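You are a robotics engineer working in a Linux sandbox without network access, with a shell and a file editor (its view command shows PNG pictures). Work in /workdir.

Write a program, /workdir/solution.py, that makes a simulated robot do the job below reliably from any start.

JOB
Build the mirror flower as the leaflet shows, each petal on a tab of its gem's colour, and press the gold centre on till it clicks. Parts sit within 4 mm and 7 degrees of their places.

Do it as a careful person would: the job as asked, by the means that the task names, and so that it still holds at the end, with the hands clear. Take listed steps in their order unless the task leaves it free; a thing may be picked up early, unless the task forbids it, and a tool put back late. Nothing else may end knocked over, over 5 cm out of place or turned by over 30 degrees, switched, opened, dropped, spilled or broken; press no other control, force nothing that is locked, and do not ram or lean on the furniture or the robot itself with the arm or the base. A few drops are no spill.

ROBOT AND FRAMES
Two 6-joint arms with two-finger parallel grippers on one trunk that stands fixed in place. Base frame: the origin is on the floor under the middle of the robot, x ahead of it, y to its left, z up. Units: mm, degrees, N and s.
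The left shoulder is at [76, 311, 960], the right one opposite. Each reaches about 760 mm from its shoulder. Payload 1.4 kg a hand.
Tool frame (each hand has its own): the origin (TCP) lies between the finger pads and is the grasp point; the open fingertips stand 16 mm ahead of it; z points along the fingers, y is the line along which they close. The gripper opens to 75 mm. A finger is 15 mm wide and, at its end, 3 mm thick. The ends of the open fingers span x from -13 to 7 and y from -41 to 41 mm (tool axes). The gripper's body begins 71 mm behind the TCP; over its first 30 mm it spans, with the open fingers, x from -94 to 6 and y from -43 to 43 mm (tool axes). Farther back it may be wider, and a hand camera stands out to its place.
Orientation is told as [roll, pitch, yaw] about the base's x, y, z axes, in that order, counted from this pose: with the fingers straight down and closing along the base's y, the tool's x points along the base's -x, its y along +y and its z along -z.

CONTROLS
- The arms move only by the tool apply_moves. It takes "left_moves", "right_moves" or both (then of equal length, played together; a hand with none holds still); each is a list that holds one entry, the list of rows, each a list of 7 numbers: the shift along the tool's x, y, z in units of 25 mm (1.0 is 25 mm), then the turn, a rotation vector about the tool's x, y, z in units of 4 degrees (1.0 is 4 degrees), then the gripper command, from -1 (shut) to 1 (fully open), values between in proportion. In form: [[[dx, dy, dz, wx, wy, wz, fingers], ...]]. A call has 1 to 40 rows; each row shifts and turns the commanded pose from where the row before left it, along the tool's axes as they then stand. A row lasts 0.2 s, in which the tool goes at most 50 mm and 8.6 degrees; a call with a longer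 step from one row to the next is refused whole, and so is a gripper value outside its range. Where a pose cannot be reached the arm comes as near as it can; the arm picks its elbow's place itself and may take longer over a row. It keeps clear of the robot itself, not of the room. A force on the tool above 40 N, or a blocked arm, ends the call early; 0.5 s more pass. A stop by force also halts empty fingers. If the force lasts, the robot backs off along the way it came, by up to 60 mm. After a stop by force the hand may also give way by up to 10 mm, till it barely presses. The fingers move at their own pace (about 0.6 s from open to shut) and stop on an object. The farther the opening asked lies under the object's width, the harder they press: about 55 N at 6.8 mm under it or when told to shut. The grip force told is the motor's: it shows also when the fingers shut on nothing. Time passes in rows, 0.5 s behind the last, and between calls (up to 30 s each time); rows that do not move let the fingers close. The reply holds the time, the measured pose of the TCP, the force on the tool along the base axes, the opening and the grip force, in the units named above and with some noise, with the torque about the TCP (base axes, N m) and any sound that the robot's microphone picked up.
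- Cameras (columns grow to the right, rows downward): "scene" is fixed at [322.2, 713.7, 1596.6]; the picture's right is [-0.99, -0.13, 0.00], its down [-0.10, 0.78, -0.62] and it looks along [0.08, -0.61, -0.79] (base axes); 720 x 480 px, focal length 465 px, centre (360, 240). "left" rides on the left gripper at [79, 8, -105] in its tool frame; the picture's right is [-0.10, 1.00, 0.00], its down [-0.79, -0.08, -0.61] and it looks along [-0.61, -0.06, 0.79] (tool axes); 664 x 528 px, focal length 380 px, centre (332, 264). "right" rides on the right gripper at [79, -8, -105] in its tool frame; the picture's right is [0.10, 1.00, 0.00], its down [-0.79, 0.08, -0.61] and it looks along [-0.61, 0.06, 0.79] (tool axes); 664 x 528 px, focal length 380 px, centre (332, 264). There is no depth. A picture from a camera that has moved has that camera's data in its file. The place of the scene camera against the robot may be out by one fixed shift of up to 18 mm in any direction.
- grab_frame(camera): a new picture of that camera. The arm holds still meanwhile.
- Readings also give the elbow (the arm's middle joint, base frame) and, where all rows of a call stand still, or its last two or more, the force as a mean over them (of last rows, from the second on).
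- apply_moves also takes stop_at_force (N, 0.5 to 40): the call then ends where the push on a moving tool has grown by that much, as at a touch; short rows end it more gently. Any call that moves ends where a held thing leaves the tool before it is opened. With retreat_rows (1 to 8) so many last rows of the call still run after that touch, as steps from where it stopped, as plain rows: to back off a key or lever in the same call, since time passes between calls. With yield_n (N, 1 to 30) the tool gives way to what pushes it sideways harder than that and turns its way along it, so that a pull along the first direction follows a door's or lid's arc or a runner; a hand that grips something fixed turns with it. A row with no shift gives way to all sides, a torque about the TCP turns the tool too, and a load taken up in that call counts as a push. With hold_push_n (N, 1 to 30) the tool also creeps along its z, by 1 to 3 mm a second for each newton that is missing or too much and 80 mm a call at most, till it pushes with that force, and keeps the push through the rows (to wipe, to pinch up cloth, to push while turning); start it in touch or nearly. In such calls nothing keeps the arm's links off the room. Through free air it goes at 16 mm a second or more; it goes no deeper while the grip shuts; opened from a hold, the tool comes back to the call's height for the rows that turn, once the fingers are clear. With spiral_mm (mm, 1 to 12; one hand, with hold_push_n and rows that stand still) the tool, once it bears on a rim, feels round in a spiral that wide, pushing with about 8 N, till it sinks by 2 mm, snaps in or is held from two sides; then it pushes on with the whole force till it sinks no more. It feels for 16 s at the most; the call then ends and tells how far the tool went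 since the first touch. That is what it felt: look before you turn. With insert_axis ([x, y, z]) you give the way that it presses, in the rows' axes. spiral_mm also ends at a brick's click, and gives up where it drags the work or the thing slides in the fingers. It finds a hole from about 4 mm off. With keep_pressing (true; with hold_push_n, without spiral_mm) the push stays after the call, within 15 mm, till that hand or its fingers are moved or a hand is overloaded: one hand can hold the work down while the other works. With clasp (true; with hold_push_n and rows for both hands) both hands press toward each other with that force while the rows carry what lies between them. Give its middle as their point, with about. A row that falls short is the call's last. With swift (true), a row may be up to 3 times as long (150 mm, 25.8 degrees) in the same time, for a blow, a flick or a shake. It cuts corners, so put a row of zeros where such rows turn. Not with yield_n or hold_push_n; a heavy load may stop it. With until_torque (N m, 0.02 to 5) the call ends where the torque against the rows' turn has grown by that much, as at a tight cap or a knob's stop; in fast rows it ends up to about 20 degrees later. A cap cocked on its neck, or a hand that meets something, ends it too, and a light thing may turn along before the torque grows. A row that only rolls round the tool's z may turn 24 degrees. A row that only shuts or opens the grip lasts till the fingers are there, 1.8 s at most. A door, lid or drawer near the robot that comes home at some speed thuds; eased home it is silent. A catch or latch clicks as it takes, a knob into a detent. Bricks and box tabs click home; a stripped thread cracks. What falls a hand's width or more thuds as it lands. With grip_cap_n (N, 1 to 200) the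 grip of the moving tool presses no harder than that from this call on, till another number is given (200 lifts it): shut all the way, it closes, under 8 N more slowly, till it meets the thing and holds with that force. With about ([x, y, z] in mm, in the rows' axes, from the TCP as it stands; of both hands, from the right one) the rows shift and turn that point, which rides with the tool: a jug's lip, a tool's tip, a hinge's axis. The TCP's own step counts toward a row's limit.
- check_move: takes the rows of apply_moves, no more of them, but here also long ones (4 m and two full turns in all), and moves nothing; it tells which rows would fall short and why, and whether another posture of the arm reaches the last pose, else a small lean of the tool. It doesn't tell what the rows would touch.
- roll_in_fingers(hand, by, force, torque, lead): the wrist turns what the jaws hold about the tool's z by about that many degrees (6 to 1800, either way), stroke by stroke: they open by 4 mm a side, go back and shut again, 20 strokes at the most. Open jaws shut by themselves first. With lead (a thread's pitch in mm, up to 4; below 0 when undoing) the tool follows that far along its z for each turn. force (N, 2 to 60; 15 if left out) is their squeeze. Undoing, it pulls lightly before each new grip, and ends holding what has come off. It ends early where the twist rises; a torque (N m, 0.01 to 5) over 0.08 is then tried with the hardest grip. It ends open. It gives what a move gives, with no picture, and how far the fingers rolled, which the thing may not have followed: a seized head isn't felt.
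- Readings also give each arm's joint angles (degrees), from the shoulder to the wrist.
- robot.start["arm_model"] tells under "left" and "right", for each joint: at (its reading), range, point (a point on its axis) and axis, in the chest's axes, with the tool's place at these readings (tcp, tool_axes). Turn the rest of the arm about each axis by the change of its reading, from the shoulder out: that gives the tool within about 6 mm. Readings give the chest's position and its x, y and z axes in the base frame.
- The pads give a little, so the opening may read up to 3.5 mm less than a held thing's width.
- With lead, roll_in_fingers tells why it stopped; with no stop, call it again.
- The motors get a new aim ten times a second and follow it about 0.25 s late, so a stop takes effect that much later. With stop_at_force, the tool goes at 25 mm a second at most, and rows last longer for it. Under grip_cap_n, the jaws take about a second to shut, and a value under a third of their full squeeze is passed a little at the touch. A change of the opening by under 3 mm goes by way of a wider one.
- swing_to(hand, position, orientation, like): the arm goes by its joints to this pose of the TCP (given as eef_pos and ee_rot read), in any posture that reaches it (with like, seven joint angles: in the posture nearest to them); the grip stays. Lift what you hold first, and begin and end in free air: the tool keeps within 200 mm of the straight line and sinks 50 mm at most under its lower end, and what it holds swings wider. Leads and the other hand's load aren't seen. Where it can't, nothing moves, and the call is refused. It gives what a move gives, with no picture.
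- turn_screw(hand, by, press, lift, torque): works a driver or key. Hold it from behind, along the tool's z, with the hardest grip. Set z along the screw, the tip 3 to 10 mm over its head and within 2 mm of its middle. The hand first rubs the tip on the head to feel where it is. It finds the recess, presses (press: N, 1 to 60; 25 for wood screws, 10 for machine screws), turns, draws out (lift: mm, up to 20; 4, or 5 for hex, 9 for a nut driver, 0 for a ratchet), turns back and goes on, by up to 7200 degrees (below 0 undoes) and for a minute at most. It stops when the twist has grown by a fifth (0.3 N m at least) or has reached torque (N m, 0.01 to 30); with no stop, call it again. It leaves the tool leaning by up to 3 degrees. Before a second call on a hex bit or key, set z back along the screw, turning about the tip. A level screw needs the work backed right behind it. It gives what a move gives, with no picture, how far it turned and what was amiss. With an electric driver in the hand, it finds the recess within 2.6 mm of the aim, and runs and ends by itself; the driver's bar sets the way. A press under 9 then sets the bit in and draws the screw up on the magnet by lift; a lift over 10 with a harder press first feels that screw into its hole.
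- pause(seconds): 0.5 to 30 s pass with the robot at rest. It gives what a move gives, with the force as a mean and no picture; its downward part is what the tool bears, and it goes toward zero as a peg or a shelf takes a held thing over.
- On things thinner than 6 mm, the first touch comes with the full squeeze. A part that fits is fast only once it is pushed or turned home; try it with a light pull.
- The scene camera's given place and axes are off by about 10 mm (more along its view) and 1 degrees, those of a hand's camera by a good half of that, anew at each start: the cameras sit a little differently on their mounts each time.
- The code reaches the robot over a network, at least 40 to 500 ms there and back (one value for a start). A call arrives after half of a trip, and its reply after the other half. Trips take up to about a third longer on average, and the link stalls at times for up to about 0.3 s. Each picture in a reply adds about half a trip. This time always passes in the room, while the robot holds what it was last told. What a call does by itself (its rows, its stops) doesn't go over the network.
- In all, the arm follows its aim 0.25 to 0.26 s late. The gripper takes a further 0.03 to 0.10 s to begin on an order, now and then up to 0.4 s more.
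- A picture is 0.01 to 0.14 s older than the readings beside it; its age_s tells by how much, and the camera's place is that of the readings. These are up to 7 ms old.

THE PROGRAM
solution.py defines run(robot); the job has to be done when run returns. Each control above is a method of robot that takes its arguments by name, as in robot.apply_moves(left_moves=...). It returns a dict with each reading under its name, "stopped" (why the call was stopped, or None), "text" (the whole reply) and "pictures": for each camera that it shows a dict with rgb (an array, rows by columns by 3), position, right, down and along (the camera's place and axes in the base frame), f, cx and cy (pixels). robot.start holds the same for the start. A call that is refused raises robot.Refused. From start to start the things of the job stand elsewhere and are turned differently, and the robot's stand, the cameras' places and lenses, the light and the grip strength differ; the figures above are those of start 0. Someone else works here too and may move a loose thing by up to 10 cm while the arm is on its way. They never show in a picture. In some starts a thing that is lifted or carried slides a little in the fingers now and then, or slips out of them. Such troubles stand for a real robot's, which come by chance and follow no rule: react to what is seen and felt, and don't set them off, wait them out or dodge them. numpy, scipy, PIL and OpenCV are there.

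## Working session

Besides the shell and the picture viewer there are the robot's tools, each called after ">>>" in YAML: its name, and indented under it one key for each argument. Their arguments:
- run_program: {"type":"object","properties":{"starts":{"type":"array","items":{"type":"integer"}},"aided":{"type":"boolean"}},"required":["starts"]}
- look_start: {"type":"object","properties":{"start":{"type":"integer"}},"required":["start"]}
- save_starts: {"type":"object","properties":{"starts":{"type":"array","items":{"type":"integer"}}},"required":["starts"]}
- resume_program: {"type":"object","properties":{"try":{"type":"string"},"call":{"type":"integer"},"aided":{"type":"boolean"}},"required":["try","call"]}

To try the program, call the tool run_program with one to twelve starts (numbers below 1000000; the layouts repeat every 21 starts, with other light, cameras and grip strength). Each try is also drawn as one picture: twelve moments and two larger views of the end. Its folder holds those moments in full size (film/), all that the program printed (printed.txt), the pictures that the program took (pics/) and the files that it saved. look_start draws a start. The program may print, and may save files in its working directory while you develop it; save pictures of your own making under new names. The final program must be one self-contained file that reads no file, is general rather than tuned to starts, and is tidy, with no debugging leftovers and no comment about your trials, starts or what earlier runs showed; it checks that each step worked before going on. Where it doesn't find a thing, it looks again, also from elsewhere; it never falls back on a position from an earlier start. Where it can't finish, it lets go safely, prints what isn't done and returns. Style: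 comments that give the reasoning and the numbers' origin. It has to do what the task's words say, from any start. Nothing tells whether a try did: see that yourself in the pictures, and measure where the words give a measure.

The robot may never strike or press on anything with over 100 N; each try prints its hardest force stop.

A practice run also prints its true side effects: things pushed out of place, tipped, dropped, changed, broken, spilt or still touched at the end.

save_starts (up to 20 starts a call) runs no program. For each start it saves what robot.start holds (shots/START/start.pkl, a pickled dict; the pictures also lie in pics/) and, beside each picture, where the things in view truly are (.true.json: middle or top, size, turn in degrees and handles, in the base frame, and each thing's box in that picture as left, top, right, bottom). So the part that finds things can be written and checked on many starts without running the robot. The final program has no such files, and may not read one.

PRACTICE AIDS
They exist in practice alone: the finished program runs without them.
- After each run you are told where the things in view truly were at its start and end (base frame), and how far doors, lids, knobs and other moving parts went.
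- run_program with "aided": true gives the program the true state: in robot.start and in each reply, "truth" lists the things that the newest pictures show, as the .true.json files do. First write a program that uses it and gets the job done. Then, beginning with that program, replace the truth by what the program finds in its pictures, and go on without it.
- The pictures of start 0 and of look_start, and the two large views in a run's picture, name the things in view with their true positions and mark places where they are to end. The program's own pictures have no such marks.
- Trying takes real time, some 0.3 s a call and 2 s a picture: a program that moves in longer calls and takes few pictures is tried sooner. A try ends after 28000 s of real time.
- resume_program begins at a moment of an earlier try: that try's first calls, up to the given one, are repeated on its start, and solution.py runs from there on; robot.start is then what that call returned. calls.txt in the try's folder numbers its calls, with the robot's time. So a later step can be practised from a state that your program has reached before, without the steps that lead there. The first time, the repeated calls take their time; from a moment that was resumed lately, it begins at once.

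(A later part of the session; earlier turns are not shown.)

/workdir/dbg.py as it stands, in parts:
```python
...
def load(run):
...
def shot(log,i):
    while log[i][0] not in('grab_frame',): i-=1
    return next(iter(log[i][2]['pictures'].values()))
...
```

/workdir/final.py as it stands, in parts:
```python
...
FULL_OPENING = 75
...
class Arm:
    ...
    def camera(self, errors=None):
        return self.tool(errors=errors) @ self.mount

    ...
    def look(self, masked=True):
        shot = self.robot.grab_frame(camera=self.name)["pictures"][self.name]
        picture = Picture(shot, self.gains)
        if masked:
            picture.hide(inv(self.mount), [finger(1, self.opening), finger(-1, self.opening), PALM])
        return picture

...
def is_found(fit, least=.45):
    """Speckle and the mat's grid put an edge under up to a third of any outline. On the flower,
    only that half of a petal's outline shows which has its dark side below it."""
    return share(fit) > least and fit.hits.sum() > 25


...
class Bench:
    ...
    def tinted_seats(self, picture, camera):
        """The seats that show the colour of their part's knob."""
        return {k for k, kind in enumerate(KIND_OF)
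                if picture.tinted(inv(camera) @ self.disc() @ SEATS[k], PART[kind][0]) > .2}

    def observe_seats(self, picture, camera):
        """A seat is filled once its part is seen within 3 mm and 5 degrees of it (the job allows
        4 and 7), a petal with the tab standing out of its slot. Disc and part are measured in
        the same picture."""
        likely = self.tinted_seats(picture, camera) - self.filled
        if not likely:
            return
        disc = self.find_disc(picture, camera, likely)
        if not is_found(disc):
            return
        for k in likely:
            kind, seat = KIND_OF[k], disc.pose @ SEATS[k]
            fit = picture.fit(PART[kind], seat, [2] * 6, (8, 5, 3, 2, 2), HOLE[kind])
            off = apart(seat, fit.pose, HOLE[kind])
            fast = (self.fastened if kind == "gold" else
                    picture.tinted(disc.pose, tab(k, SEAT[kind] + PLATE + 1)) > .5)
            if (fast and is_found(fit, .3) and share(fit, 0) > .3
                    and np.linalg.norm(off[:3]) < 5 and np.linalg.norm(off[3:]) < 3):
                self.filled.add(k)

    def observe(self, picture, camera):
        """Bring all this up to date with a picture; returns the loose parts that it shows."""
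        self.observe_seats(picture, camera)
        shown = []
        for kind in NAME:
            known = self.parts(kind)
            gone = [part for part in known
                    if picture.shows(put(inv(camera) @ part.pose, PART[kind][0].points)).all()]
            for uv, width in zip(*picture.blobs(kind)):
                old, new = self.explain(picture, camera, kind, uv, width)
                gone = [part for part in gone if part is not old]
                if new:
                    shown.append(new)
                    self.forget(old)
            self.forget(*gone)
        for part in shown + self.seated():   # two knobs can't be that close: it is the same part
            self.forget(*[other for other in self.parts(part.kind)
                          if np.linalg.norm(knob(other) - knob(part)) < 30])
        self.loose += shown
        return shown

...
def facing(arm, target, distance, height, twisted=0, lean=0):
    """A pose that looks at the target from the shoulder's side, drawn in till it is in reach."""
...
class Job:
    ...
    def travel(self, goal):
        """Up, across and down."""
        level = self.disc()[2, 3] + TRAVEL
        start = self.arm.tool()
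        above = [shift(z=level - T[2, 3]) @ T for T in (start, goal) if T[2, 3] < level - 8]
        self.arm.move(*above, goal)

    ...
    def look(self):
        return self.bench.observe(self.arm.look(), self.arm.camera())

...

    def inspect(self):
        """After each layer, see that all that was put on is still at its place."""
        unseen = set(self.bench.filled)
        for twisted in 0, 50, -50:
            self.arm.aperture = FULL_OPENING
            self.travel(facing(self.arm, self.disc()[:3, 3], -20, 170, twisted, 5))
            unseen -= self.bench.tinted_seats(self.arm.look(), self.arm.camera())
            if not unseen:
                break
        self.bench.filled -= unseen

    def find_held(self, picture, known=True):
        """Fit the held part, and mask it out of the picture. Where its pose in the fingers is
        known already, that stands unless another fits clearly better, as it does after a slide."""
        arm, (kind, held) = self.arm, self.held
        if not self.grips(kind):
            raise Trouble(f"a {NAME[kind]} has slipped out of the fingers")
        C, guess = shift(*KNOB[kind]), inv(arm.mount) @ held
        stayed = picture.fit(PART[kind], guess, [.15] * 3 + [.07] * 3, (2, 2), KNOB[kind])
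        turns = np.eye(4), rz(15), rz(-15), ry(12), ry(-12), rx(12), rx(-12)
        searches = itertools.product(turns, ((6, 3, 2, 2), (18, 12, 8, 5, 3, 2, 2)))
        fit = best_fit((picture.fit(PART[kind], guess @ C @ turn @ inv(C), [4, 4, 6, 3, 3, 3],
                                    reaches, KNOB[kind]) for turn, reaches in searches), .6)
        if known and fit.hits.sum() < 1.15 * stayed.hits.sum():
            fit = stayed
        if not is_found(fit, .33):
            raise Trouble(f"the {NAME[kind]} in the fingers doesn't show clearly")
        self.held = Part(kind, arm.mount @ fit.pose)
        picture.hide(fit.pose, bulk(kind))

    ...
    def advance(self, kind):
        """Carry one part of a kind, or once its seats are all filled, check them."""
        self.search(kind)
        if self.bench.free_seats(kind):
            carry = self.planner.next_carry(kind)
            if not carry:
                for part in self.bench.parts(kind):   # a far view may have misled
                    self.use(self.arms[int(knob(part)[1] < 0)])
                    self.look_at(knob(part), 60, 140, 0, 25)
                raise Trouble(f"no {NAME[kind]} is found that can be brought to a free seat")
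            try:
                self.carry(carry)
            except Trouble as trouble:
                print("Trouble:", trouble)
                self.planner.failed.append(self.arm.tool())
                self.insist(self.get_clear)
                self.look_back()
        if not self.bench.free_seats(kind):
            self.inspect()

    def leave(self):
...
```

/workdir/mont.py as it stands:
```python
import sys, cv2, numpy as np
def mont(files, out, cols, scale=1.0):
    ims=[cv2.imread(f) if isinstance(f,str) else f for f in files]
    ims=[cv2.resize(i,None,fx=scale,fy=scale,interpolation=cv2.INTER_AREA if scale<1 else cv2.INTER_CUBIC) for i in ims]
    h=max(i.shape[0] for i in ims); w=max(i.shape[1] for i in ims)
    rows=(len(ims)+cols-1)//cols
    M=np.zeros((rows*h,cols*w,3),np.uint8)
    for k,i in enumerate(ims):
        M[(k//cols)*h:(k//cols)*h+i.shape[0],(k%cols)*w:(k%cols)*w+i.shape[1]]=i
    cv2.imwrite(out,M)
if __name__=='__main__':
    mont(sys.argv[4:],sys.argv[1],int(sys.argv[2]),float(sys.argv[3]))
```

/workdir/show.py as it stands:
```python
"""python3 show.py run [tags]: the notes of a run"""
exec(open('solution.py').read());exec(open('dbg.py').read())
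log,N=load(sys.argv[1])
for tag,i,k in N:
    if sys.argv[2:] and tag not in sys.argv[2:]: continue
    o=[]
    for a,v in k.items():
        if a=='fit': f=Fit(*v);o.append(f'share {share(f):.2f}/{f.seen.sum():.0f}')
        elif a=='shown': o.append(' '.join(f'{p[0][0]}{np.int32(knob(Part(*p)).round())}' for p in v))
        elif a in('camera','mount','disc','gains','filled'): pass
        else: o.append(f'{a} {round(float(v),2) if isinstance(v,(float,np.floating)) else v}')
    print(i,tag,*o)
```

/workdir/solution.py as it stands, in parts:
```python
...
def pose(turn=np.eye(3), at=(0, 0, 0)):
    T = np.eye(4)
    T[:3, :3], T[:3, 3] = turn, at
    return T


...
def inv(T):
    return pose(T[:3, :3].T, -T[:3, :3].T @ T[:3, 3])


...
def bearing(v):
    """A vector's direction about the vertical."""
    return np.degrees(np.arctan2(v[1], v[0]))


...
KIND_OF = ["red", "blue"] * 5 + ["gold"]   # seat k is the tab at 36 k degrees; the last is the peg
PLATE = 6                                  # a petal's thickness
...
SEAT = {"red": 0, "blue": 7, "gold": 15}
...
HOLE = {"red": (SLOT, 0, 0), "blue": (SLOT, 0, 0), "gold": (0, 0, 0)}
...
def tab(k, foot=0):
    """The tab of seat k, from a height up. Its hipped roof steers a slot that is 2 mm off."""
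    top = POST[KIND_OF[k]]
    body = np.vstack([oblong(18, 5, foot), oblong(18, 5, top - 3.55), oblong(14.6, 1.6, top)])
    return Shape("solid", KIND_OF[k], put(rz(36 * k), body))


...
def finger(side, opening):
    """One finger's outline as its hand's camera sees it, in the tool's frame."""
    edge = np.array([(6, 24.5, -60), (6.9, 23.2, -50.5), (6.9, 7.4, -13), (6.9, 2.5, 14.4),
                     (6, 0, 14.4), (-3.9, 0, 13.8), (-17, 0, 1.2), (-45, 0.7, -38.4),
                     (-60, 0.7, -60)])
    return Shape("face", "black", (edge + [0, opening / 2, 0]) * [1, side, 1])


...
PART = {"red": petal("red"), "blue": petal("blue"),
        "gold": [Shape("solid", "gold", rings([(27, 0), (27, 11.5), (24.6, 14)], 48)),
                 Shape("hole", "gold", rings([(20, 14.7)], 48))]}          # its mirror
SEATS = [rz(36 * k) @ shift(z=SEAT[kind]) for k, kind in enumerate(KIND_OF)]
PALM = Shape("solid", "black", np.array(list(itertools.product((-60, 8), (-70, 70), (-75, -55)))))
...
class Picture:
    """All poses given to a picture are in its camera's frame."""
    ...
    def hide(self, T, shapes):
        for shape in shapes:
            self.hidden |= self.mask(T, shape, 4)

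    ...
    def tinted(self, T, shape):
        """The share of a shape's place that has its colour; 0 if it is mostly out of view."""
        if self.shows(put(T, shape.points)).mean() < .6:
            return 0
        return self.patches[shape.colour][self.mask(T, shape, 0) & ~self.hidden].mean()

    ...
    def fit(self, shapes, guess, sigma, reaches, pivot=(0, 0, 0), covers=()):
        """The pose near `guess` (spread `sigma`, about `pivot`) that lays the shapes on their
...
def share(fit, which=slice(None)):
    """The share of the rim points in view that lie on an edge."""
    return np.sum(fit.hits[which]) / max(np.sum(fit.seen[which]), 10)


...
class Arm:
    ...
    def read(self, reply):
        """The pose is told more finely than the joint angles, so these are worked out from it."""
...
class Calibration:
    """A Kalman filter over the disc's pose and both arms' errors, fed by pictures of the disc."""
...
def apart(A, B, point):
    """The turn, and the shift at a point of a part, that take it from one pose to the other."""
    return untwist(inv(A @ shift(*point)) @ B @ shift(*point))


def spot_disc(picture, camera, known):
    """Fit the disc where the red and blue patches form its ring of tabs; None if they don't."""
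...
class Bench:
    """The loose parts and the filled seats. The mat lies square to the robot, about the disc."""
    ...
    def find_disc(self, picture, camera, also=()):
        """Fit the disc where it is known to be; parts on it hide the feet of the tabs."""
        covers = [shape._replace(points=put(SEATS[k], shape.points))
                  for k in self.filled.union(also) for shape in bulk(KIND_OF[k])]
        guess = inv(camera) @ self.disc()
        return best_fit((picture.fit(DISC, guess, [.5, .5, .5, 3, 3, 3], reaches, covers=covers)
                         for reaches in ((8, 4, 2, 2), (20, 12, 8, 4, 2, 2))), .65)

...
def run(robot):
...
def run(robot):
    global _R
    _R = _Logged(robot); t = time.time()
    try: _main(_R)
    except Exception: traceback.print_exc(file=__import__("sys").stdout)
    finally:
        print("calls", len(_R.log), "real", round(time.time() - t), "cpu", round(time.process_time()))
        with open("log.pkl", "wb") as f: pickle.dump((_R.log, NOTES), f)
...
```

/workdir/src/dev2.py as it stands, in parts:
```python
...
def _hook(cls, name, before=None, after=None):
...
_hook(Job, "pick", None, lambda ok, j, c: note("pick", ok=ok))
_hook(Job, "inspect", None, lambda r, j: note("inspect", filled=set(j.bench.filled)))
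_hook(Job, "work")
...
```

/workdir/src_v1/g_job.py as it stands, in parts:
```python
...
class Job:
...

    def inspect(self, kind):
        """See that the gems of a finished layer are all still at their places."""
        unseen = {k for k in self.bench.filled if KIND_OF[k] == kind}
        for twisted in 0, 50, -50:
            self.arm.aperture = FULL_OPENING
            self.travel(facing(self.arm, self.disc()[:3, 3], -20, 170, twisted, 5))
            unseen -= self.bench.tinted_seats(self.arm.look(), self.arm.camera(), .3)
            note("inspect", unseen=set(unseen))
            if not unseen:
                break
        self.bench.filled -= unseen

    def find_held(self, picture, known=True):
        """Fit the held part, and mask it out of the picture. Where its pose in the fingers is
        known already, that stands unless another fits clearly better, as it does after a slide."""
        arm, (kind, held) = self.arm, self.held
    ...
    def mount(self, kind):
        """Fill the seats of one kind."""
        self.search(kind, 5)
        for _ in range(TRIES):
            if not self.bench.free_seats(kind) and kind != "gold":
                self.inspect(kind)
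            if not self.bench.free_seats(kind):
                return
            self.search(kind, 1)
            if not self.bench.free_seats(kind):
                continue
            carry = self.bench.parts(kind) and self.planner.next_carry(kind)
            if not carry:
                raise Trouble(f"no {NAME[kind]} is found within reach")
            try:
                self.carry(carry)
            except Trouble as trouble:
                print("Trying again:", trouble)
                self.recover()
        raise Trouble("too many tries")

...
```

View /workdir/v.png

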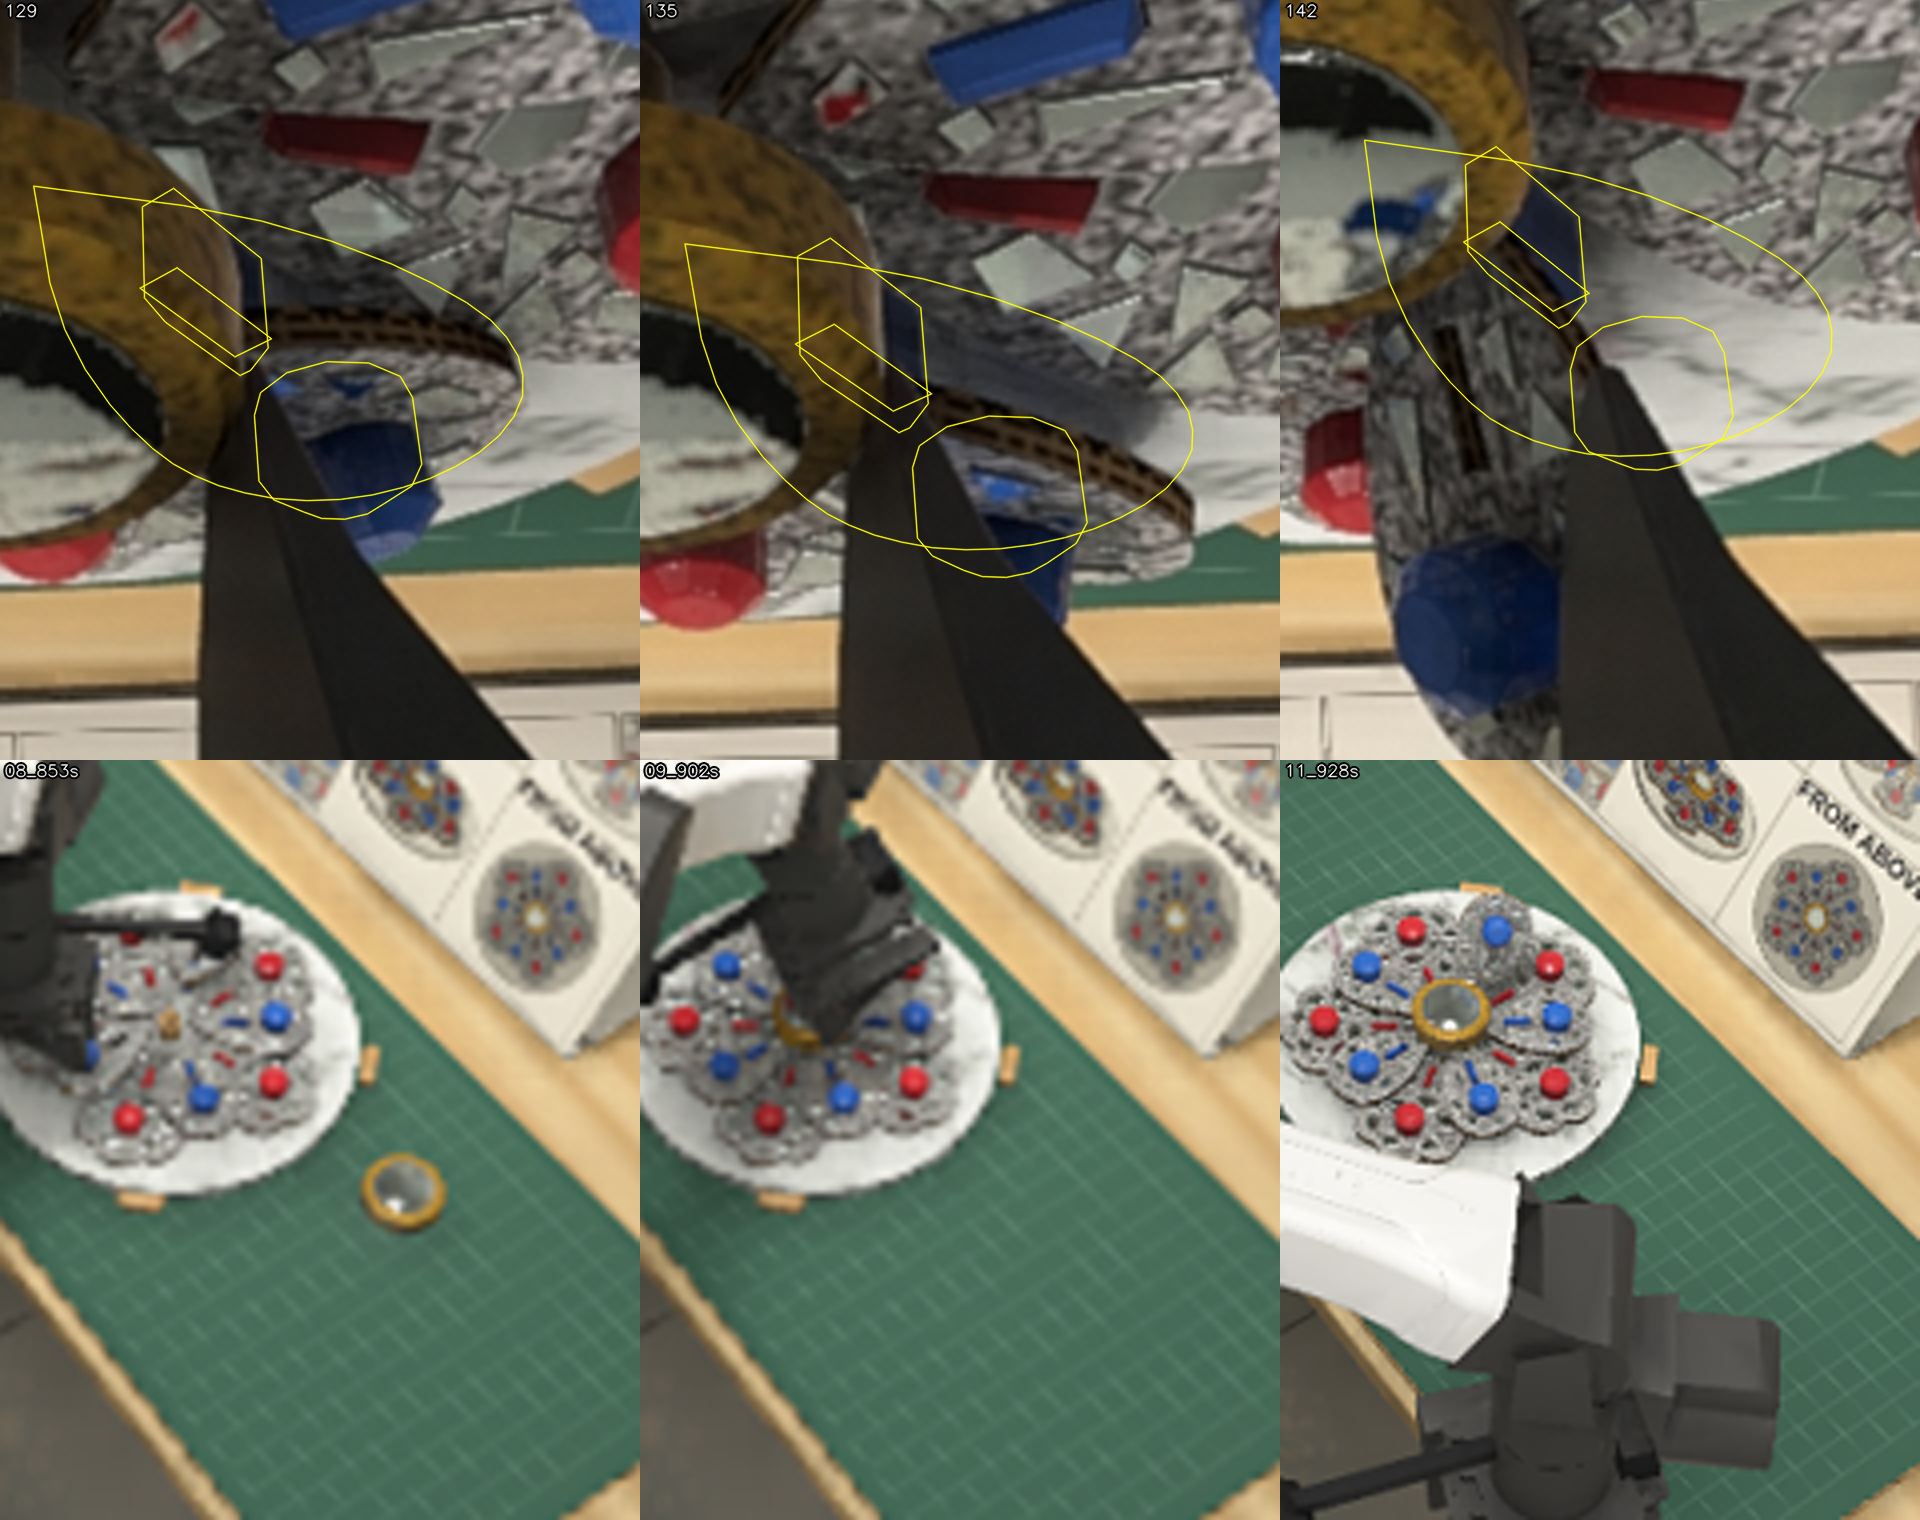

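```bash
cd /workdir; cat > t28.py <<'EOF'
"""strict seat check on logged pictures: t28.py run:i ... | run (all inspections)"""
exec(open('solution.py').read());exec(open('dbg.py').read())
def picture_at(log,i,mount,gains):
    s=shot(log,i);j=i
    while log[j][0]!='grab_frame': j-=1
    name=log[j][1]['camera']
    while name+'_width' not in log[j][2]: j-=1
    w=log[j][2][name+'_width']
    p=Picture(s,gains);p.hide(inv(mount),[finger(1,w),finger(-1,w),PALM]);return p,name,s
for a in sys.argv[1:]:
    run,*ii=a.split(':');log,N=load(run)
    ids=[int(i) for i in ii] or [i for t,i,k in N if t=='inspect']
    for i in ids:
        j=i
        while log[j][0]!='grab_frame': j-=1
        name=log[j][1]['camera']
        looks=[(abs(n-i),k) for t,n,k in N if t=='look' and log[n][1]['camera']==name]
        k=min(looks,key=lambda x:x[0])[1];filled=[kk['filled'] for t,n,kk in N if t=='look' and n<=i]
        filled=filled[-1] if filled else k['filled']
        pic,_,s=picture_at(log,i,k['mount'],k['gains'])
        cam=pose(Rotation.from_matrix(np.c_[s['right'],s['down'],s['along']]).as_matrix(),s['position'])
        f=spot_disc(pic,cam,k['disc'])
        if f is None: print(run,i,'no disc');continue
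        cal=Calibration();cal.state[:4]=[*k['disc'][:3,3],bearing(k['disc'][:,0])];cam=k['disc']@inv(f.pose)
        b=Bench(cal);b.filled=set(filled);d=b.find_disc(pic,cam);o=[]
        top='blue' if any(KIND_OF[n]=='blue' for n in filled) else 'red'
        for n in sorted(filled):
            kind=KIND_OF[n]
            if kind!=top: continue
            seat=d.pose@SEATS[n];fit=pic.fit(PART[kind],seat,[2]*6,(8,5,3,2,2),HOLE[kind]);off=apart(seat,fit.pose,HOLE[kind])
            o.append(f"{n}: s{share(fit):.2f} k{share(fit,0):.2f} g{pic.tinted(seat,PART[kind][0]):.2f} t{pic.tinted(d.pose,tab(n,SEAT[kind]+PLATE+1)):.2f} {np.linalg.norm(off[:3]):.1f}/{np.linalg.norm(off[3:]):.1f}")
        print(run[-7:],i,f'{share(d):.2f}',' | '.join(o))
EOF
python3 t28.py 017_start73:292:295 019_start73:7:9:11:13:119 016_start42 016_start44 016_start50 016_start51 016_start53 016_start54 016_start57 016_start58 016_start59 016_start60 015_start35 015_start31 2>&1 | cut -c1-220
```

```text
017_start73 292 no disc
start73 295 0.91 1: s0.82 k0.80 g0.00 t0.00 0.4/0.4 | 3: s0.71 k0.76 g0.76 t0.80 0.7/0.5 | 7: s0.64 k0.80 g0.78 t0.02 0.7/0.5 | 9: s0.70 k0.75 g0.80 t0.74 0.7/0.5
start73 7 0.92 1: s0.12 k0.09 g0.46 t0.00 0.1/0.3 | 3: s0.74 k0.82 g0.00 t0.76 0.8/0.3 | 7: s0.64 k0.71 g0.85 t0.56 0.6/0.5 | 9: s0.69 k0.72 g0.82 t0.73 0.3/0.5
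start73 9 0.85 1: s0.18 k0.09 g0.35 t0.00 0.2/1.3 | 3: s0.71 k0.81 g0.84 t0.85 0.8/0.4 | 7: s0.73 k0.85 g0.97 t0.76 0.2/0.3 | 9: s0.73 k0.79 g0.90 t0.90 0.7/0.7
start73 11 0.83 1: s0.18 k0.26 g0.51 t0.00 0.5/0.6 | 3: s0.75 k0.94 g0.83 t0.71 0.8/0.7 | 7: s0.75 k0.70 g0.87 t0.85 0.2/0.5 | 9: s0.82 k0.73 g0.90 t0.89 0.8/0.8
start73 13 0.88 1: s0.15 k0.09 g0.44 t0.05 0.5/0.4 | 3: s0.71 k0.84 g0.87 t0.93 0.6/0.6 | 7: s0.59 k0.95 g0.90 t0.58 0.3/0.6 | 9: s0.65 k0.68 g0.86 t0.89 1.0/0.5
start73 119 0.93 1: s0.18 k0.23 g0.43 t0.00 0.3/0.3 | 3: s0.68 k0.82 g0.80 t0.78 0.7/0.6 | 5: s0.80 k0.82 g0.90 t0.80 0.7/0.6 | 7: s0.84 k0.84 g0.89 t0.74 1.7/0.4 | 9: s0.74 k0.88 g0.82 t0.81 0.3/0.7
start42 140 0.90 0: s0.45 k0.57 g0.81 t0.67 0.2/0.4 | 2: s0.60 k0.52 g0.85 t0.84 0.9/0.5 | 4: s0.70 k0.61 g0.89 t0.70 0.6/0.3 | 6: s0.56 k0.55 g0.79 t0.73 1.3/0.3 | 8: s0.45 k0.48 g0.80 t0.70 0.2/0.5
start42 250 0.95 1: s0.76 k0.90 g0.78 t0.63 0.4/0.2 | 3: s0.69 k0.84 g0.82 t0.78 0.4/0.5 | 5: s0.81 k0.75 g0.85 t0.76 1.2/0.6 | 7: s0.74 k0.70 g0.90 t0.77 0.6/0.6 | 9: s0.74 k0.73 g0.00 t0.77 0.6/0.3
start42 252 0.89 1: s0.75 k0.89 g0.82 t0.79 0.7/0.5 | 3: s0.68 k0.76 g0.84 t0.79 0.5/0.5 | 5: s0.70 k0.77 g0.88 t0.82 1.1/0.5 | 7: s0.79 k0.74 g0.90 t0.72 0.4/0.7 | 9: s0.74 k0.86 g0.88 t0.84 0.6/0.8
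start42 284 0.97 1: s0.55 k0.86 g0.78 t0.61 0.3/0.3 | 3: s0.56 k0.84 g0.81 t0.77 0.5/0.5 | 5: s0.78 k0.72 g0.85 t0.77 1.1/0.5 | 7: s0.76 k0.79 g0.89 t0.82 0.7/0.6 | 9: s0.60 k0.20 g0.00 t0.79 0.6/0.4
start42 286 0.96 1: s0.56 k0.85 g0.79 t0.70 0.7/0.6 | 3: s0.55 k0.77 g0.83 t0.76 0.3/0.3 | 5: s0.66 k0.68 g0.90 t0.79 1.1/0.4 | 7: s0.74 k0.68 g0.90 t0.77 0.6/0.8 | 9: s0.70 k0.84 g0.89 t0.84 0.7/0.7
start44 140 0.93 0: s0.41 k0.52 g0.79 t0.62 0.3/0.6 | 2: s0.58 k0.63 g0.80 t0.66 0.2/0.5 | 4: s0.59 k0.56 g0.83 t0.70 0.5/0.1 | 6: s0.52 k0.54 g0.74 t0.63 0.4/0.4 | 8: s0.44 k0.50 g0.77 t0.62 0.4/0.5
start44 281 0.90 1: s0.69 k0.79 g0.81 t0.66 0.2/0.6 | 3: s0.68 k0.79 g0.84 t0.77 0.7/0.7 | 5: s0.88 k0.73 g0.86 t0.82 0.3/0.8 | 7: s0.81 k0.70 g0.92 t0.83 0.4/0.4 | 9: s0.79 k0.86 g0.85 t0.80 0.7/0.3
start44 307 0.92 1: s0.55 k0.88 g0.83 t0.77 0.5/0.5 | 3: s0.63 k0.86 g0.83 t0.77 0.7/0.6 | 5: s0.82 k0.76 g0.86 t0.82 0.3/0.7 | 7: s0.74 k0.70 g0.91 t0.86 0.5/0.3 | 9: s0.66 k0.79 g0.85 t0.80 0.7/0.5
start50 146 0.89 0: s0.54 k0.61 g0.80 t0.68 0.5/0.3 | 2: s0.58 k0.59 g0.83 t0.74 0.3/0.4 | 4: s0.73 k0.62 g0.88 t0.62 0.2/0.3 | 6: s0.54 k0.62 g0.78 t0.73 0.6/0.4 | 8: s0.48 k0.52 g0.80 t0.73 0.3/0.1
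start50 240 0.93 1: s0.70 k0.64 g0.80 t0.65 0.3/0.3 | 3: s0.61 k0.63 g0.82 t0.81 0.3/0.4 | 5: s0.77 k0.65 g0.84 t0.83 1.3/0.5 | 7: s0.80 k0.69 g0.90 t0.83 1.1/0.5 | 9: s0.68 k0.47 g0.83 t0.83 0.7/0.4
start50 265 0.95 1: s0.51 k0.59 g0.80 t0.61 0.3/0.4 | 3: s0.55 k0.70 g0.82 t0.77 0.5/0.4 | 5: s0.79 k0.74 g0.86 t0.76 1.4/0.4 | 7: s0.76 k0.72 g0.90 t0.82 1.0/0.4 | 9: s0.60 k0.57 g0.81 t0.76 0.5/0.7
start51 138 0.88 0: s0.57 k0.50 g0.80 t0.72 0.6/0.0 | 2: s0.57 k0.59 g0.83 t0.79 0.4/0.6 | 4: s0.61 k0.53 g0.88 t0.69 0.2/0.3 | 6: s0.54 k0.58 g0.81 t0.75 0.7/0.3 | 8: s0.54 k0.54 g0.79 t0.67 0.1/0.2
start51 238 0.94 1: s0.70 k0.71 g0.77 t0.66 0.1/0.4 | 3: s0.67 k0.88 g0.78 t0.70 0.6/0.4 | 5: s0.80 k0.72 g0.80 t0.78 1.1/0.6 | 7: s0.73 k0.67 g0.87 t0.79 1.1/0.6 | 9: s0.72 k0.78 g0.85 t0.65 0.8/0.6
start51 240 0.92 1: s0.69 k0.76 g0.79 t0.71 0.6/0.5 | 3: s0.67 k0.80 g0.00 t0.00 0.1/0.7 | 5: s0.75 k0.84 g0.85 t0.76 1.1/0.7 | 7: s0.76 k0.79 g0.89 t0.79 1.0/0.8 | 9: s0.69 k0.87 g0.88 t0.83 0.8/0.5
start51 261 0.98 1: s0.55 k0.76 g0.77 t0.50 0.1/0.3 | 3: s0.67 k0.88 g0.76 t0.75 0.7/0.6 | 5: s0.79 k0.72 g0.81 t0.75 0.9/0.5 | 7: s0.73 k0.70 g0.87 t0.73 0.9/0.6 | 9: s0.68 k0.83 g0.85 t0.75 0.6/0.7
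start51 263 0.95 1: s0.52 k0.83 g0.78 t0.64 0.6/0.6 | 3: s0.54 k0.80 g0.00 t0.00 0.4/0.6 | 5: s0.67 k0.71 g0.85 t0.79 1.0/0.5 | 7: s0.75 k0.76 g0.89 t0.75 0.9/0.8 | 9: s0.62 k0.85 g0.87 t0.81 0.8/0.6
start53 149 0.88 0: s0.52 k0.44 g0.81 t0.67 0.6/0.4 | 2: s0.55 k0.47 g0.81 t0.77 0.9/0.5 | 4: s0.70 k0.56 g0.92 t0.67 0.5/0.7 | 6: s0.54 k0.62 g0.78 t0.69 0.3/0.5 | 8: s0.56 k0.44 g0.79 t0.78 0.3/0.2
start53 306 0.86 1: s0.70 k0.86 g0.83 t0.84 0.8/0.7 | 3: s0.86 k0.81 g0.85 t0.74 0.4/0.3 | 5: s0.80 k0.69 g0.85 t0.66 0.5/0.5 | 7: s0.75 k0.79 g0.79 t0.72 1.0/0.1 | 9: s0.74 k0.79 g0.82 t0.74 1.3/0.3
start53 330 0.88 1: s0.62 k0.86 g0.82 t0.77 0.8/0.7 | 3: s0.80 k0.78 g0.87 t0.78 0.4/0.3 | 5: s0.75 k0.69 g0.86 t0.65 0.5/0.4 | 7: s0.69 k0.86 g0.79 t0.76 0.9/0.2 | 9: s0.55 k0.75 g0.82 t0.63 1.0/0.3
start54 133 0.93 0: s0.45 k0.70 g0.77 t0.73 0.2/0.6 | 2: s0.63 k0.69 g0.82 t0.72 1.3/0.4 | 4: s0.70 k0.70 g0.85 t0.62 0.2/0.1 | 6: s0.50 k0.52 g0.76 t0.68 0.3/0.2 | 8: s0.53 k0.80 g0.77 t0.72 0.2/0.2
start54 240 0.89 1: s0.70 k0.83 g0.81 t0.66 0.9/0.3 | 3: s0.69 k0.79 g0.84 t0.78 0.6/0.4 | 5: s0.86 k0.64 g0.88 t0.84 0.5/0.7 | 7: s0.81 k0.69 g0.90 t0.88 0.5/0.4 | 9: s0.70 k0.64 g0.87 t0.81 0.5/0.6
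start54 266 0.92 1: s0.52 k0.87 g0.79 t0.59 0.4/0.4 | 3: s0.63 k0.79 g0.83 t0.77 0.8/0.5 | 5: s0.79 k0.69 g0.89 t0.83 0.5/0.7 | 7: s0.73 k0.64 g0.89 t0.84 0.6/0.3 | 9: s0.63 k0.80 g0.86 t0.83 0.5/0.5
start57 151 0.91 0: s0.40 k0.60 g0.74 t0.58 0.5/0.3 | 2: s0.59 k0.20 g0.00 t0.67 0.4/0.3 | 4: s0.53 k0.59 g0.76 t0.58 0.9/0.2 | 6: s0.52 k0.52 g0.77 t0.60 0.3/0.3 | 8: s0.42 k0.56 g0.72 t0.51 0.5/0.1
start57 153 0.91 0: s0.44 k0.00 g0.00 t0.00 0.1/0.1 | 2: s0.47 k0.52 g0.77 t0.67 0.7/0.6 | 4: s0.53 k0.58 g0.82 t0.71 0.8/0.4 | 6: s0.50 k0.57 g0.80 t0.77 0.5/0.5 | 8: s0.40 k0.58 g0.77 t0.64 0.4/0.3
start57 277 0.87 1: s0.69 k0.85 g0.82 t0.69 0.3/0.5 | 3: s0.72 k0.81 g0.85 t0.78 1.9/0.5 | 5: s0.84 k0.75 g0.84 t0.74 0.9/0.3 | 7: s0.77 k0.72 g0.85 t0.85 1.1/0.5 | 9: s0.72 k0.80 g0.84 t0.83 0.7/0.3
start57 279 0.84 1: s0.69 k0.87 g0.84 t0.80 0.3/0.5 | 3: s0.73 k0.90 g0.85 t0.83 1.4/0.5 | 5: s0.82 k0.81 g0.85 t0.83 0.9/0.7 | 7: s0.82 k0.00 g0.00 t0.73 0.9/0.8 | 9: s0.79 k0.83 g0.87 t0.77 0.6/0.4
start57 281 0.80 1: s0.70 k0.84 g0.84 t0.79 0.5/0.5 | 3: s0.77 k0.83 g0.86 t0.82 1.9/0.5 | 5: s0.82 k0.00 g0.00 t0.74 0.5/0.5 | 7: s0.74 k0.83 g0.83 t0.82 1.0/0.6 | 9: s0.77 k0.82 g0.82 t0.77 0.7/0.4
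start57 303 0.91 1: s0.49 k0.81 g0.84 t0.62 0.5/0.4 | 3: s0.66 k0.81 g0.86 t0.82 1.9/0.4 | 5: s0.80 k0.72 g0.85 t0.81 0.9/0.3 | 7: s0.69 k0.75 g0.84 t0.83 1.1/0.5 | 9: s0.66 k0.87 g0.84 t0.83 0.8/0.4
start57 305 0.90 1: s0.58 k0.87 g0.85 t0.85 0.4/0.6 | 3: s0.62 k0.87 g0.84 t0.82 1.3/0.5 | 5: s0.73 k0.81 g0.86 t0.81 0.9/0.6 | 7: s0.71 k0.00 g0.00 t0.75 0.8/0.6 | 9: s0.71 k0.83 g0.86 t0.80 0.8/0.5
start57 307 0.86 1: s0.57 k0.84 g0.84 t0.79 0.8/0.4 | 3: s0.73 k0.85 g0.86 t0.79 2.0/0.5 | 5: s0.76 k0.50 g0.00 t0.74 0.4/0.4 | 7: s0.65 k0.75 g0.82 t0.78 1.0/0.6 | 9: s0.63 k0.86 g0.81 t0.79 0.8/0.4
start58 159 0.84 0: s0.63 k0.58 g0.86 t0.70 0.3/0.2 | 2: s0.56 k0.62 g0.86 t0.79 0.4/0.4 | 4: s0.62 k0.56 g0.84 t0.80 0.3/0.3 | 6: s0.63 k1.00 g0.00 t0.72 0.4/0.3 | 8: s0.59 k0.79 g0.85 t0.83 0.8/0.5
start58 161 0.80 0: s0.59 k0.70 g0.88 t0.79 0.5/0.1 | 2: s0.52 k0.67 g0.88 t0.68 0.5/0.5 | 4: s0.63 k0.76 g0.86 t0.82 0.4/0.2 | 6: s0.66 k0.70 g0.95 t0.73 0.6/0.1 | 8: s0.77 k0.00 g0.00 t0.81 0.6/0.4
start58 266 0.86 1: s0.66 k0.68 g0.82 t0.69 1.0/0.4 | 3: s0.65 k0.70 g0.85 t0.83 1.0/0.6 | 5: s0.84 k0.68 g0.86 t0.82 0.4/0.6 | 7: s0.82 k0.71 g0.89 t0.80 0.9/0.5 | 9: s0.75 k0.73 g0.85 t0.77 0.7/0.6
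start58 268 0.87 1: s0.67 k0.55 g0.85 t0.77 1.0/0.4 | 3: s0.69 k0.64 g0.85 t0.83 1.1/0.2 | 5: s0.80 k0.68 g0.91 t0.87 0.6/0.8 | 7: s0.85 k0.40 g0.00 t0.77 0.8/0.5 | 9: s0.73 k0.65 g0.88 t0.78 0.7/0.6
start58 293 0.88 1: s0.47 k0.56 g0.85 t0.70 0.5/0.5 | 3: s0.60 k0.73 g0.84 t0.83 0.7/0.7 | 5: s0.75 k0.62 g0.85 t0.82 0.3/0.6 | 7: s0.75 k0.76 g0.88 t0.80 0.8/0.4 | 9: s0.64 k0.70 g0.85 t0.82 0.6/0.6
start58 295 0.90 1: s0.57 k0.65 g0.85 t0.79 1.0/0.4 | 3: s0.54 k0.57 g0.83 t0.84 0.5/0.2 | 5: s0.74 k0.65 g0.90 t0.86 0.8/0.6 | 7: s0.78 k0.80 g0.00 t0.79 0.8/0.4 | 9: s0.67 k0.55 g0.87 t0.79 0.7/0.6
start59 144 0.89 0: s0.59 k0.81 g0.82 t0.60 0.4/0.1 | 2: s0.64 k0.81 g0.85 t0.72 0.4/0.4 | 4: s0.79 k1.00 g0.00 t0.67 0.5/0.5 | 6: s0.64 k0.76 g0.79 t0.59 0.7/0.8 | 8: s0.56 k0.72 g0.78 t0.65 0.2/0.3
start59 254 0.93 1: s0.69 k0.75 g0.83 t0.63 0.8/0.4 | 3: s0.73 k0.85 g0.84 t0.72 0.7/0.6 | 5: s0.78 k0.71 g0.85 t0.76 1.4/0.5 | 7: s0.78 k0.64 g0.91 t0.72 0.6/0.7 | 9: s0.70 k0.73 g0.86 t0.84 0.5/0.2
start59 277 0.95 1: s0.51 k0.75 g0.82 t0.65 0.6/0.6 | 3: s0.64 k0.85 g0.81 t0.84 0.7/0.6 | 5: s0.73 k0.71 g0.86 t0.75 1.3/0.4 | 7: s0.75 k0.67 g0.91 t0.81 0.5/0.7 | 9: s0.62 k0.70 g0.84 t0.85 0.6/0.4
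start60 154 0.87 0: s0.59 k0.80 g0.82 t0.74 0.9/0.3 | 2: s0.51 k0.65 g0.82 t0.80 0.7/0.2 | 4: s0.57 k0.59 g0.83 t0.81 0.2/0.6 | 6: s0.58 k0.77 g0.89 t0.75 0.3/0.3 | 8: s0.54 k0.68 g0.85 t0.80 0.5/0.7
start60 254 0.88 1: s0.69 k0.72 g0.81 t0.68 1.0/0.2 | 3: s0.73 k0.83 g0.84 t0.81 0.7/0.5 | 5: s0.85 k0.77 g0.86 t0.83 0.7/0.6 | 7: s0.82 k0.72 g0.92 t0.83 0.7/0.5 | 9: s0.76 k0.77 g0.87 t0.83 0.5/0.6
start60 274 0.89 1: s0.55 k0.80 g0.80 t0.71 0.9/0.4 | 3: s0.63 k0.83 g0.83 t0.73 0.9/0.5 | 5: s0.78 k0.77 g0.85 t0.86 0.6/0.5 | 7: s0.75 k0.77 g0.90 t0.81 0.8/0.4 | 9: s0.67 k0.74 g0.84 t0.79 0.5/0.7
start35 187 0.92 0: s0.49 k0.65 g0.75 t0.61 0.3/0.2 | 2: s0.42 k0.61 g0.74 t0.54 0.4/0.7 | 4: s0.65 k0.65 g0.78 t0.65 0.7/0.4 | 6: s0.48 k0.58 g0.83 t0.61 0.3/0.5 | 8: s0.51 k0.00 g0.00 t0.65 0.2/0.1
start35 189 0.90 0: s0.48 k0.54 g0.82 t0.68 0.6/0.4 | 2: s0.51 k0.10 g0.00 t0.70 0.4/0.2 | 4: s0.56 k0.46 g0.00 t0.00 0.4/0.4 | 6: s0.53 k0.61 g0.86 t0.65 0.6/0.4 | 8: s0.55 k0.65 g0.84 t0.75 0.4/0.3
start35 345 0.96 1: s0.70 k0.53 g0.71 t0.51 0.3/0.7 | 3: s0.67 k0.65 g0.77 t0.61 0.7/0.4 | 5: s0.79 k0.71 g0.79 t0.62 0.4/0.6 | 7: s0.81 k0.65 g0.75 t0.62 0.4/0.4 | 9: s0.70 k0.58 g0.73 t0.66 0.3/0.7
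start35 347 0.93 1: s0.71 k0.62 g0.82 t0.68 0.2/0.5 | 3: s0.68 k0.00 g0.00 t0.00 0.3/0.0 | 5: s0.82 k0.71 g0.00 t0.72 0.3/0.5 | 7: s0.75 k0.64 g0.86 t0.76 0.5/0.5 | 9: s0.67 k0.70 g0.81 t0.83 0.6/0.3
start35 377 1.00 1: s0.40 k0.50 g0.71 t0.31 0.2/0.7 | 3: s0.62 k0.71 g0.78 t0.74 0.7/0.4 | 5: s0.83 k0.72 g0.82 t0.76 0.6/0.6 | 7: s0.74 k0.64 g0.78 t0.73 0.4/0.3 | 9: s0.59 k0.68 g0.75 t0.59 0.4/0.6
start35 379 0.97 1: s0.49 k0.58 g0.84 t0.42 0.2/0.3 | 3: s0.47 k0.00 g0.00 t0.00 0.2/0.3 | 5: s0.84 k0.71 g0.00 t0.74 0.4/0.6 | 7: s0.78 k0.76 g0.86 t0.79 0.7/0.6 | 9: s0.62 k0.73 g0.79 t0.79 0.7/0.3
start31 159 0.90 0: s0.48 k0.41 g0.83 t0.69 0.8/0.1 | 2: s0.46 k0.59 g0.81 t0.75 1.2/0.2 | 4: s0.54 k0.55 g0.85 t0.83 1.0/0.2 | 6: s0.54 k0.71 g0.91 t0.74 0.7/0.5 | 8: s0.57 k0.68 g0.84 t0.75 0.4/0.4
start31 271 0.94 1: s0.69 k0.59 g0.81 t0.76 0.4/0.1 | 3: s0.72 k0.58 g0.86 t0.85 0.7/0.4 | 5: s0.80 k0.58 g0.90 t0.77 0.6/0.4 | 7: s0.78 k0.70 g0.89 t0.77 1.8/0.3 | 9: s0.68 k0.60 g0.83 t0.79 0.5/0.6
start31 292 0.97 1: s0.47 k0.57 g0.80 t0.60 0.2/0.3 | 3: s0.63 k0.75 g0.84 t0.83 0.5/0.5 | 5: s0.78 k0.62 g0.91 t0.78 0.7/0.4 | 7: s0.72 k0.70 g0.87 t0.83 1.5/0.4 | 9: s0.59 k0.70 g0.83 t0.79 0.3/0.4
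```

```bash
cd /workdir; python3 - <<'EOF'
f='final.py'
s=open(f).read()
def sub(a,b):
    global s
    assert s.count(a)==1,(a,s.count(a));s=s.replace(a,b)
a=s.index('    def observe_seats(');b=s.index('    def observe(self')
s=s[:a]+'''    def in_place(self, picture, camera, seats):
        """Those of these seats whose part is seen within 3 mm and 5 degrees of its place (the job
        allows 4 and 7), a petal with the tab standing out of its slot. Disc and part are measured
        in the same picture."""
        likely = self.tinted_seats(picture, camera) & seats
        if not likely:
            return likely
        disc = self.find_disc(picture, camera, likely)

        def sits(k):
            kind, seat = KIND_OF[k], disc.pose @ SEATS[k]
            fit = picture.fit(PART[kind], seat, [2] * 6, (8, 5, 3, 2, 2), HOLE[kind])
            off = apart(seat, fit.pose, HOLE[kind])
            fast = (self.fastened if kind == "gold" else
                    picture.tinted(disc.pose, tab(k, SEAT[kind] + PLATE + 1)) > .4)
            return (fast and is_found(fit, .3) and share(fit, 0) > .3
                    and np.linalg.norm(off[:3]) < 5 and np.linalg.norm(off[3:]) < 3)

        return {k for k in likely if is_found(disc) and sits(k)}

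'''+s[b:]
sub('''        self.observe_seats(picture, camera)
''','''        self.filled |= self.in_place(picture, camera, set(range(len(SEATS))) - self.filled)
''')
a=s.index('    def inspect(self)');b=s.index('    def find_held(')
s=s[:a]+'''    def inspect(self, kind):
        """Before the next layer covers it, see that all of this one is still in place. Of the
        layers below it, the gems show."""
        layer = {k for k in self.bench.filled if KIND_OF[k] == kind}
        below = self.bench.filled - layer
        for twisted in 0, 50, -50:   # the fingers hide other seats in each view
            if layer or below:
                self.arm.aperture = FULL_OPENING
                self.travel(facing(self.arm, self.disc()[:3, 3], -20, 170, twisted, 5))
                picture = self.arm.look()
                layer -= self.bench.in_place(picture, self.arm.camera(), layer)
                below -= self.bench.tinted_seats(picture, self.arm.camera())
        self.bench.filled -= layer | below

'''+s[b:]
sub('''            self.inspect()
''','''            self.inspect(kind)
''')
open(f,'w').write(s)
EOF
sed -i 's/_hook(Job, "inspect", None, lambda r, j:/_hook(Job, "inspect", None, lambda r, j, k:/' src/dev2.py
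awk 'length>100{print FILENAME": "FNR": "length}' final.py
cat final.py src/dev2.py > solution.py; cat >> solution.py <<'EOF'
CARRIES = 7
_hook(Job, "work", lambda j: j.bench.filled.update({0, 1, 2, 3, 4, 6, 7, 8, 9}))
EOF
python3 -m py_compile solution.py
```

```text
(no output)
```

>>> resume_program:
  try: "017_start73"
  call: 289

```text
start 73: the program ran to its end; ended at 897 s after 121 calls; force stops 0; side effects: none; picture: runs/020_start73/film.png
truly, at the start (base frame, mm): large flower petal middle [381.0, 301.0, 758.0], turned -70.0 degrees; large flower petal middle [431.0, 183.0, 758.0], turned -90.0 degrees; large flower petal middle [419.0, 94.0, 758.0], turned 90.0 degrees; large flower petal middle [579.0, 326.0, 757.0], turned -65.0 degrees; large flower petal middle [619.0, 172.0, 758.0], turned 139.0 degrees; small flower petal middle [392.0, -331.0, 758.0], turned -175.0 degrees; small flower petal middle [430.0, -434.0, 758.0], turned -90.0 degrees; small flower petal middle [518.0, -522.0, 758.0], turned -133.0 degrees; small flower petal middle [683.0, -486.0, 756.0], turned 45.0 degrees; small flower petal middle [621.0, -384.0, 758.0], turned 69.0 degrees; gold flower centre middle [564.0, -291.0, 755.0], turned 39.0 degrees
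truly, at the end (base frame, mm): large flower petal middle [462.0, -61.0, 768.0], turned 54.0 degrees; large flower petal middle [581.0, -99.0, 768.0], turned -89.0 degrees; large flower petal middle [536.0, -161.0, 768.0], turned -162.0 degrees; large flower petal middle [535.0, -37.0, 768.0], turned -17.0 degrees; large flower petal middle [462.0, -138.0, 768.0], turned 124.0 degrees; small flower petal middle [498.0, -152.0, 775.0], turned 162.0 degrees; small flower petal middle [560.0, -132.0, 775.0], turned -125.0 degrees; small flower petal middle [567.0, -65.0, 784.0], turned -53.0 degrees; small flower petal middle [460.0, -100.0, 775.0], turned 90.0 degrees; small flower petal middle [499.0, -46.0, 775.0], turned 17.0 degrees; gold flower centre middle [564.0, -291.0, 755.0], turned 39.0 degrees
Trouble: no small petal is found that can be brought to a free seat
Trouble: no small petal is found that can be brought to a free seat
Trouble: no small petal is found that can be brought to a free seat
Trouble: no small petal is found that can be brought to a free seat
Gave up: 3 troubles in a row
Not seen in place: 1 x small petal, 1 x gold centre
calls 119 real 274 cpu 64
```

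```bash
cd /workdir; python3 show.py 020_start73 look carry pick sunk inspect blob | cut -c1-190 | grep -v "kind gold" | tail -50
```

```text
19 look g[ 575 -294  762]
37 blob kind blue at [ 462.45 -139.09  767.38] share 0.80/94 knob 0.7 tint 0.79 slope 23.38 z 17.56 far 77.07
37 look b[ 454 -122  781] g[ 573 -275  754]
37 carry text right blue [ 454.26 -122.12  780.93] -> 5 turn -75 lean 20 tilt 0/23
40 blob kind blue at [ 448.82 -108.45  767.38] share 0.62/221 knob 0.55 tint 0.88 slope 23.2 z 34.0 far 74.91
40 look b[ 454 -121  797]
43 blob kind blue at [ 475.66 -108.44  767.38] share 0.68/130 knob 0.61 tint 0.86 slope 21.08 z 33.0 far 49.45
43 look b[ 449 -120  796] g[ 580 -280  757]
43 pick ok False
43 carry text right blue [ 448.91 -120.07  796.38] -> 5 turn -45 lean 10 tilt 0/21
45 blob kind blue at [ 442.36 -115.58  767.38] share 0.62/232 knob 0.8 tint 0.89 slope 21.12 z 30.18 far 83.15
45 look b[ 452 -120  794]
49 pick ok True
58 sunk went [-0.12  0.39  0.82 -0.61  0.    9.7 ]
62 look 
68 inspect
70 look 
72 blob kind blue at [601.81 -32.75 766.46] share 0.38/146 knob 0.34 tint 0.45 slope 11.67 z 85.64 far 98.11
72 look g[ 576 -281  757]
74 look g[ 576 -280  758]
77 blob kind blue at [598.19 -50.53 766.46] share 0.46/85 knob 0.77 tint 0.77 slope 1.08 z 26.9 far 85.89
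77 look b[579 -35 789]
77 carry text right blue [578.9  -35.31 789.36] -> None turn -105 lean 30 tilt 0/1
80 blob kind blue at [603.79 -28.28 766.46] share 0.37/275 knob 0.19 tint 0.59 slope 5.84 z 34.05 far 102.33
80 look 
83 blob kind blue at [602.14 -35.88 766.46] share 0.40/164 knob 0.34 tint 0.74 slope 9.72 z 26.36 far 96.64
83 look 
83 pick ok False
85 look 
87 blob kind blue at [600.27 -32.21 766.46] share 0.47/112 knob 0.62 tint 0.66 slope 11.05 z 36.26 far 97.17
87 look b[572 -52 799] g[ 575 -280  758]
90 blob kind blue at [603.62 -32.56 766.46] share 0.46/141 knob 0.42 tint 0.74 slope 8.8 z 26.17 far 99.72
90 look b[581 -43 789]
93 carry text right blue [581.46 -43.19 788.63] -> None turn -75 lean 25 tilt 0/9
95 blob kind blue at [597.57 -19.17 766.46] share 0.32/245 knob 0.27 tint 0.71 slope 5.5 z 26.68 far 103.31
95 look 
98 blob kind blue at [603.02 -34.38 766.46] share 0.42/160 knob 0.39 tint 0.74 slope 8.42 z 26.86 far 98.2
98 look 
98 pick ok False
100 look 
102 blob kind blue at [601.01 -32.58 766.46] share 0.48/112 knob 0.62 tint 0.67 slope 11.12 z 36.02 far 97.56
102 look b[573 -53 798] g[ 575 -281  758]
105 blob kind blue at [603.56 -33.38 766.46] share 0.45/145 knob 0.49 tint 0.67 slope 9.45 z 36.16 far 99.2
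105 look 
111 blob kind blue at [603.07 -35.06 766.46] share 0.45/146 knob 0.54 tint 0.68 slope 9.48 z 35.98 far 97.87
111 look b[573 -51 798]
117 blob kind blue at [603.   -33.46 766.46] share 0.42/146 knob 0.46 tint 0.67 slope 9.64 z 36.54 far 98.7
117 look 
```

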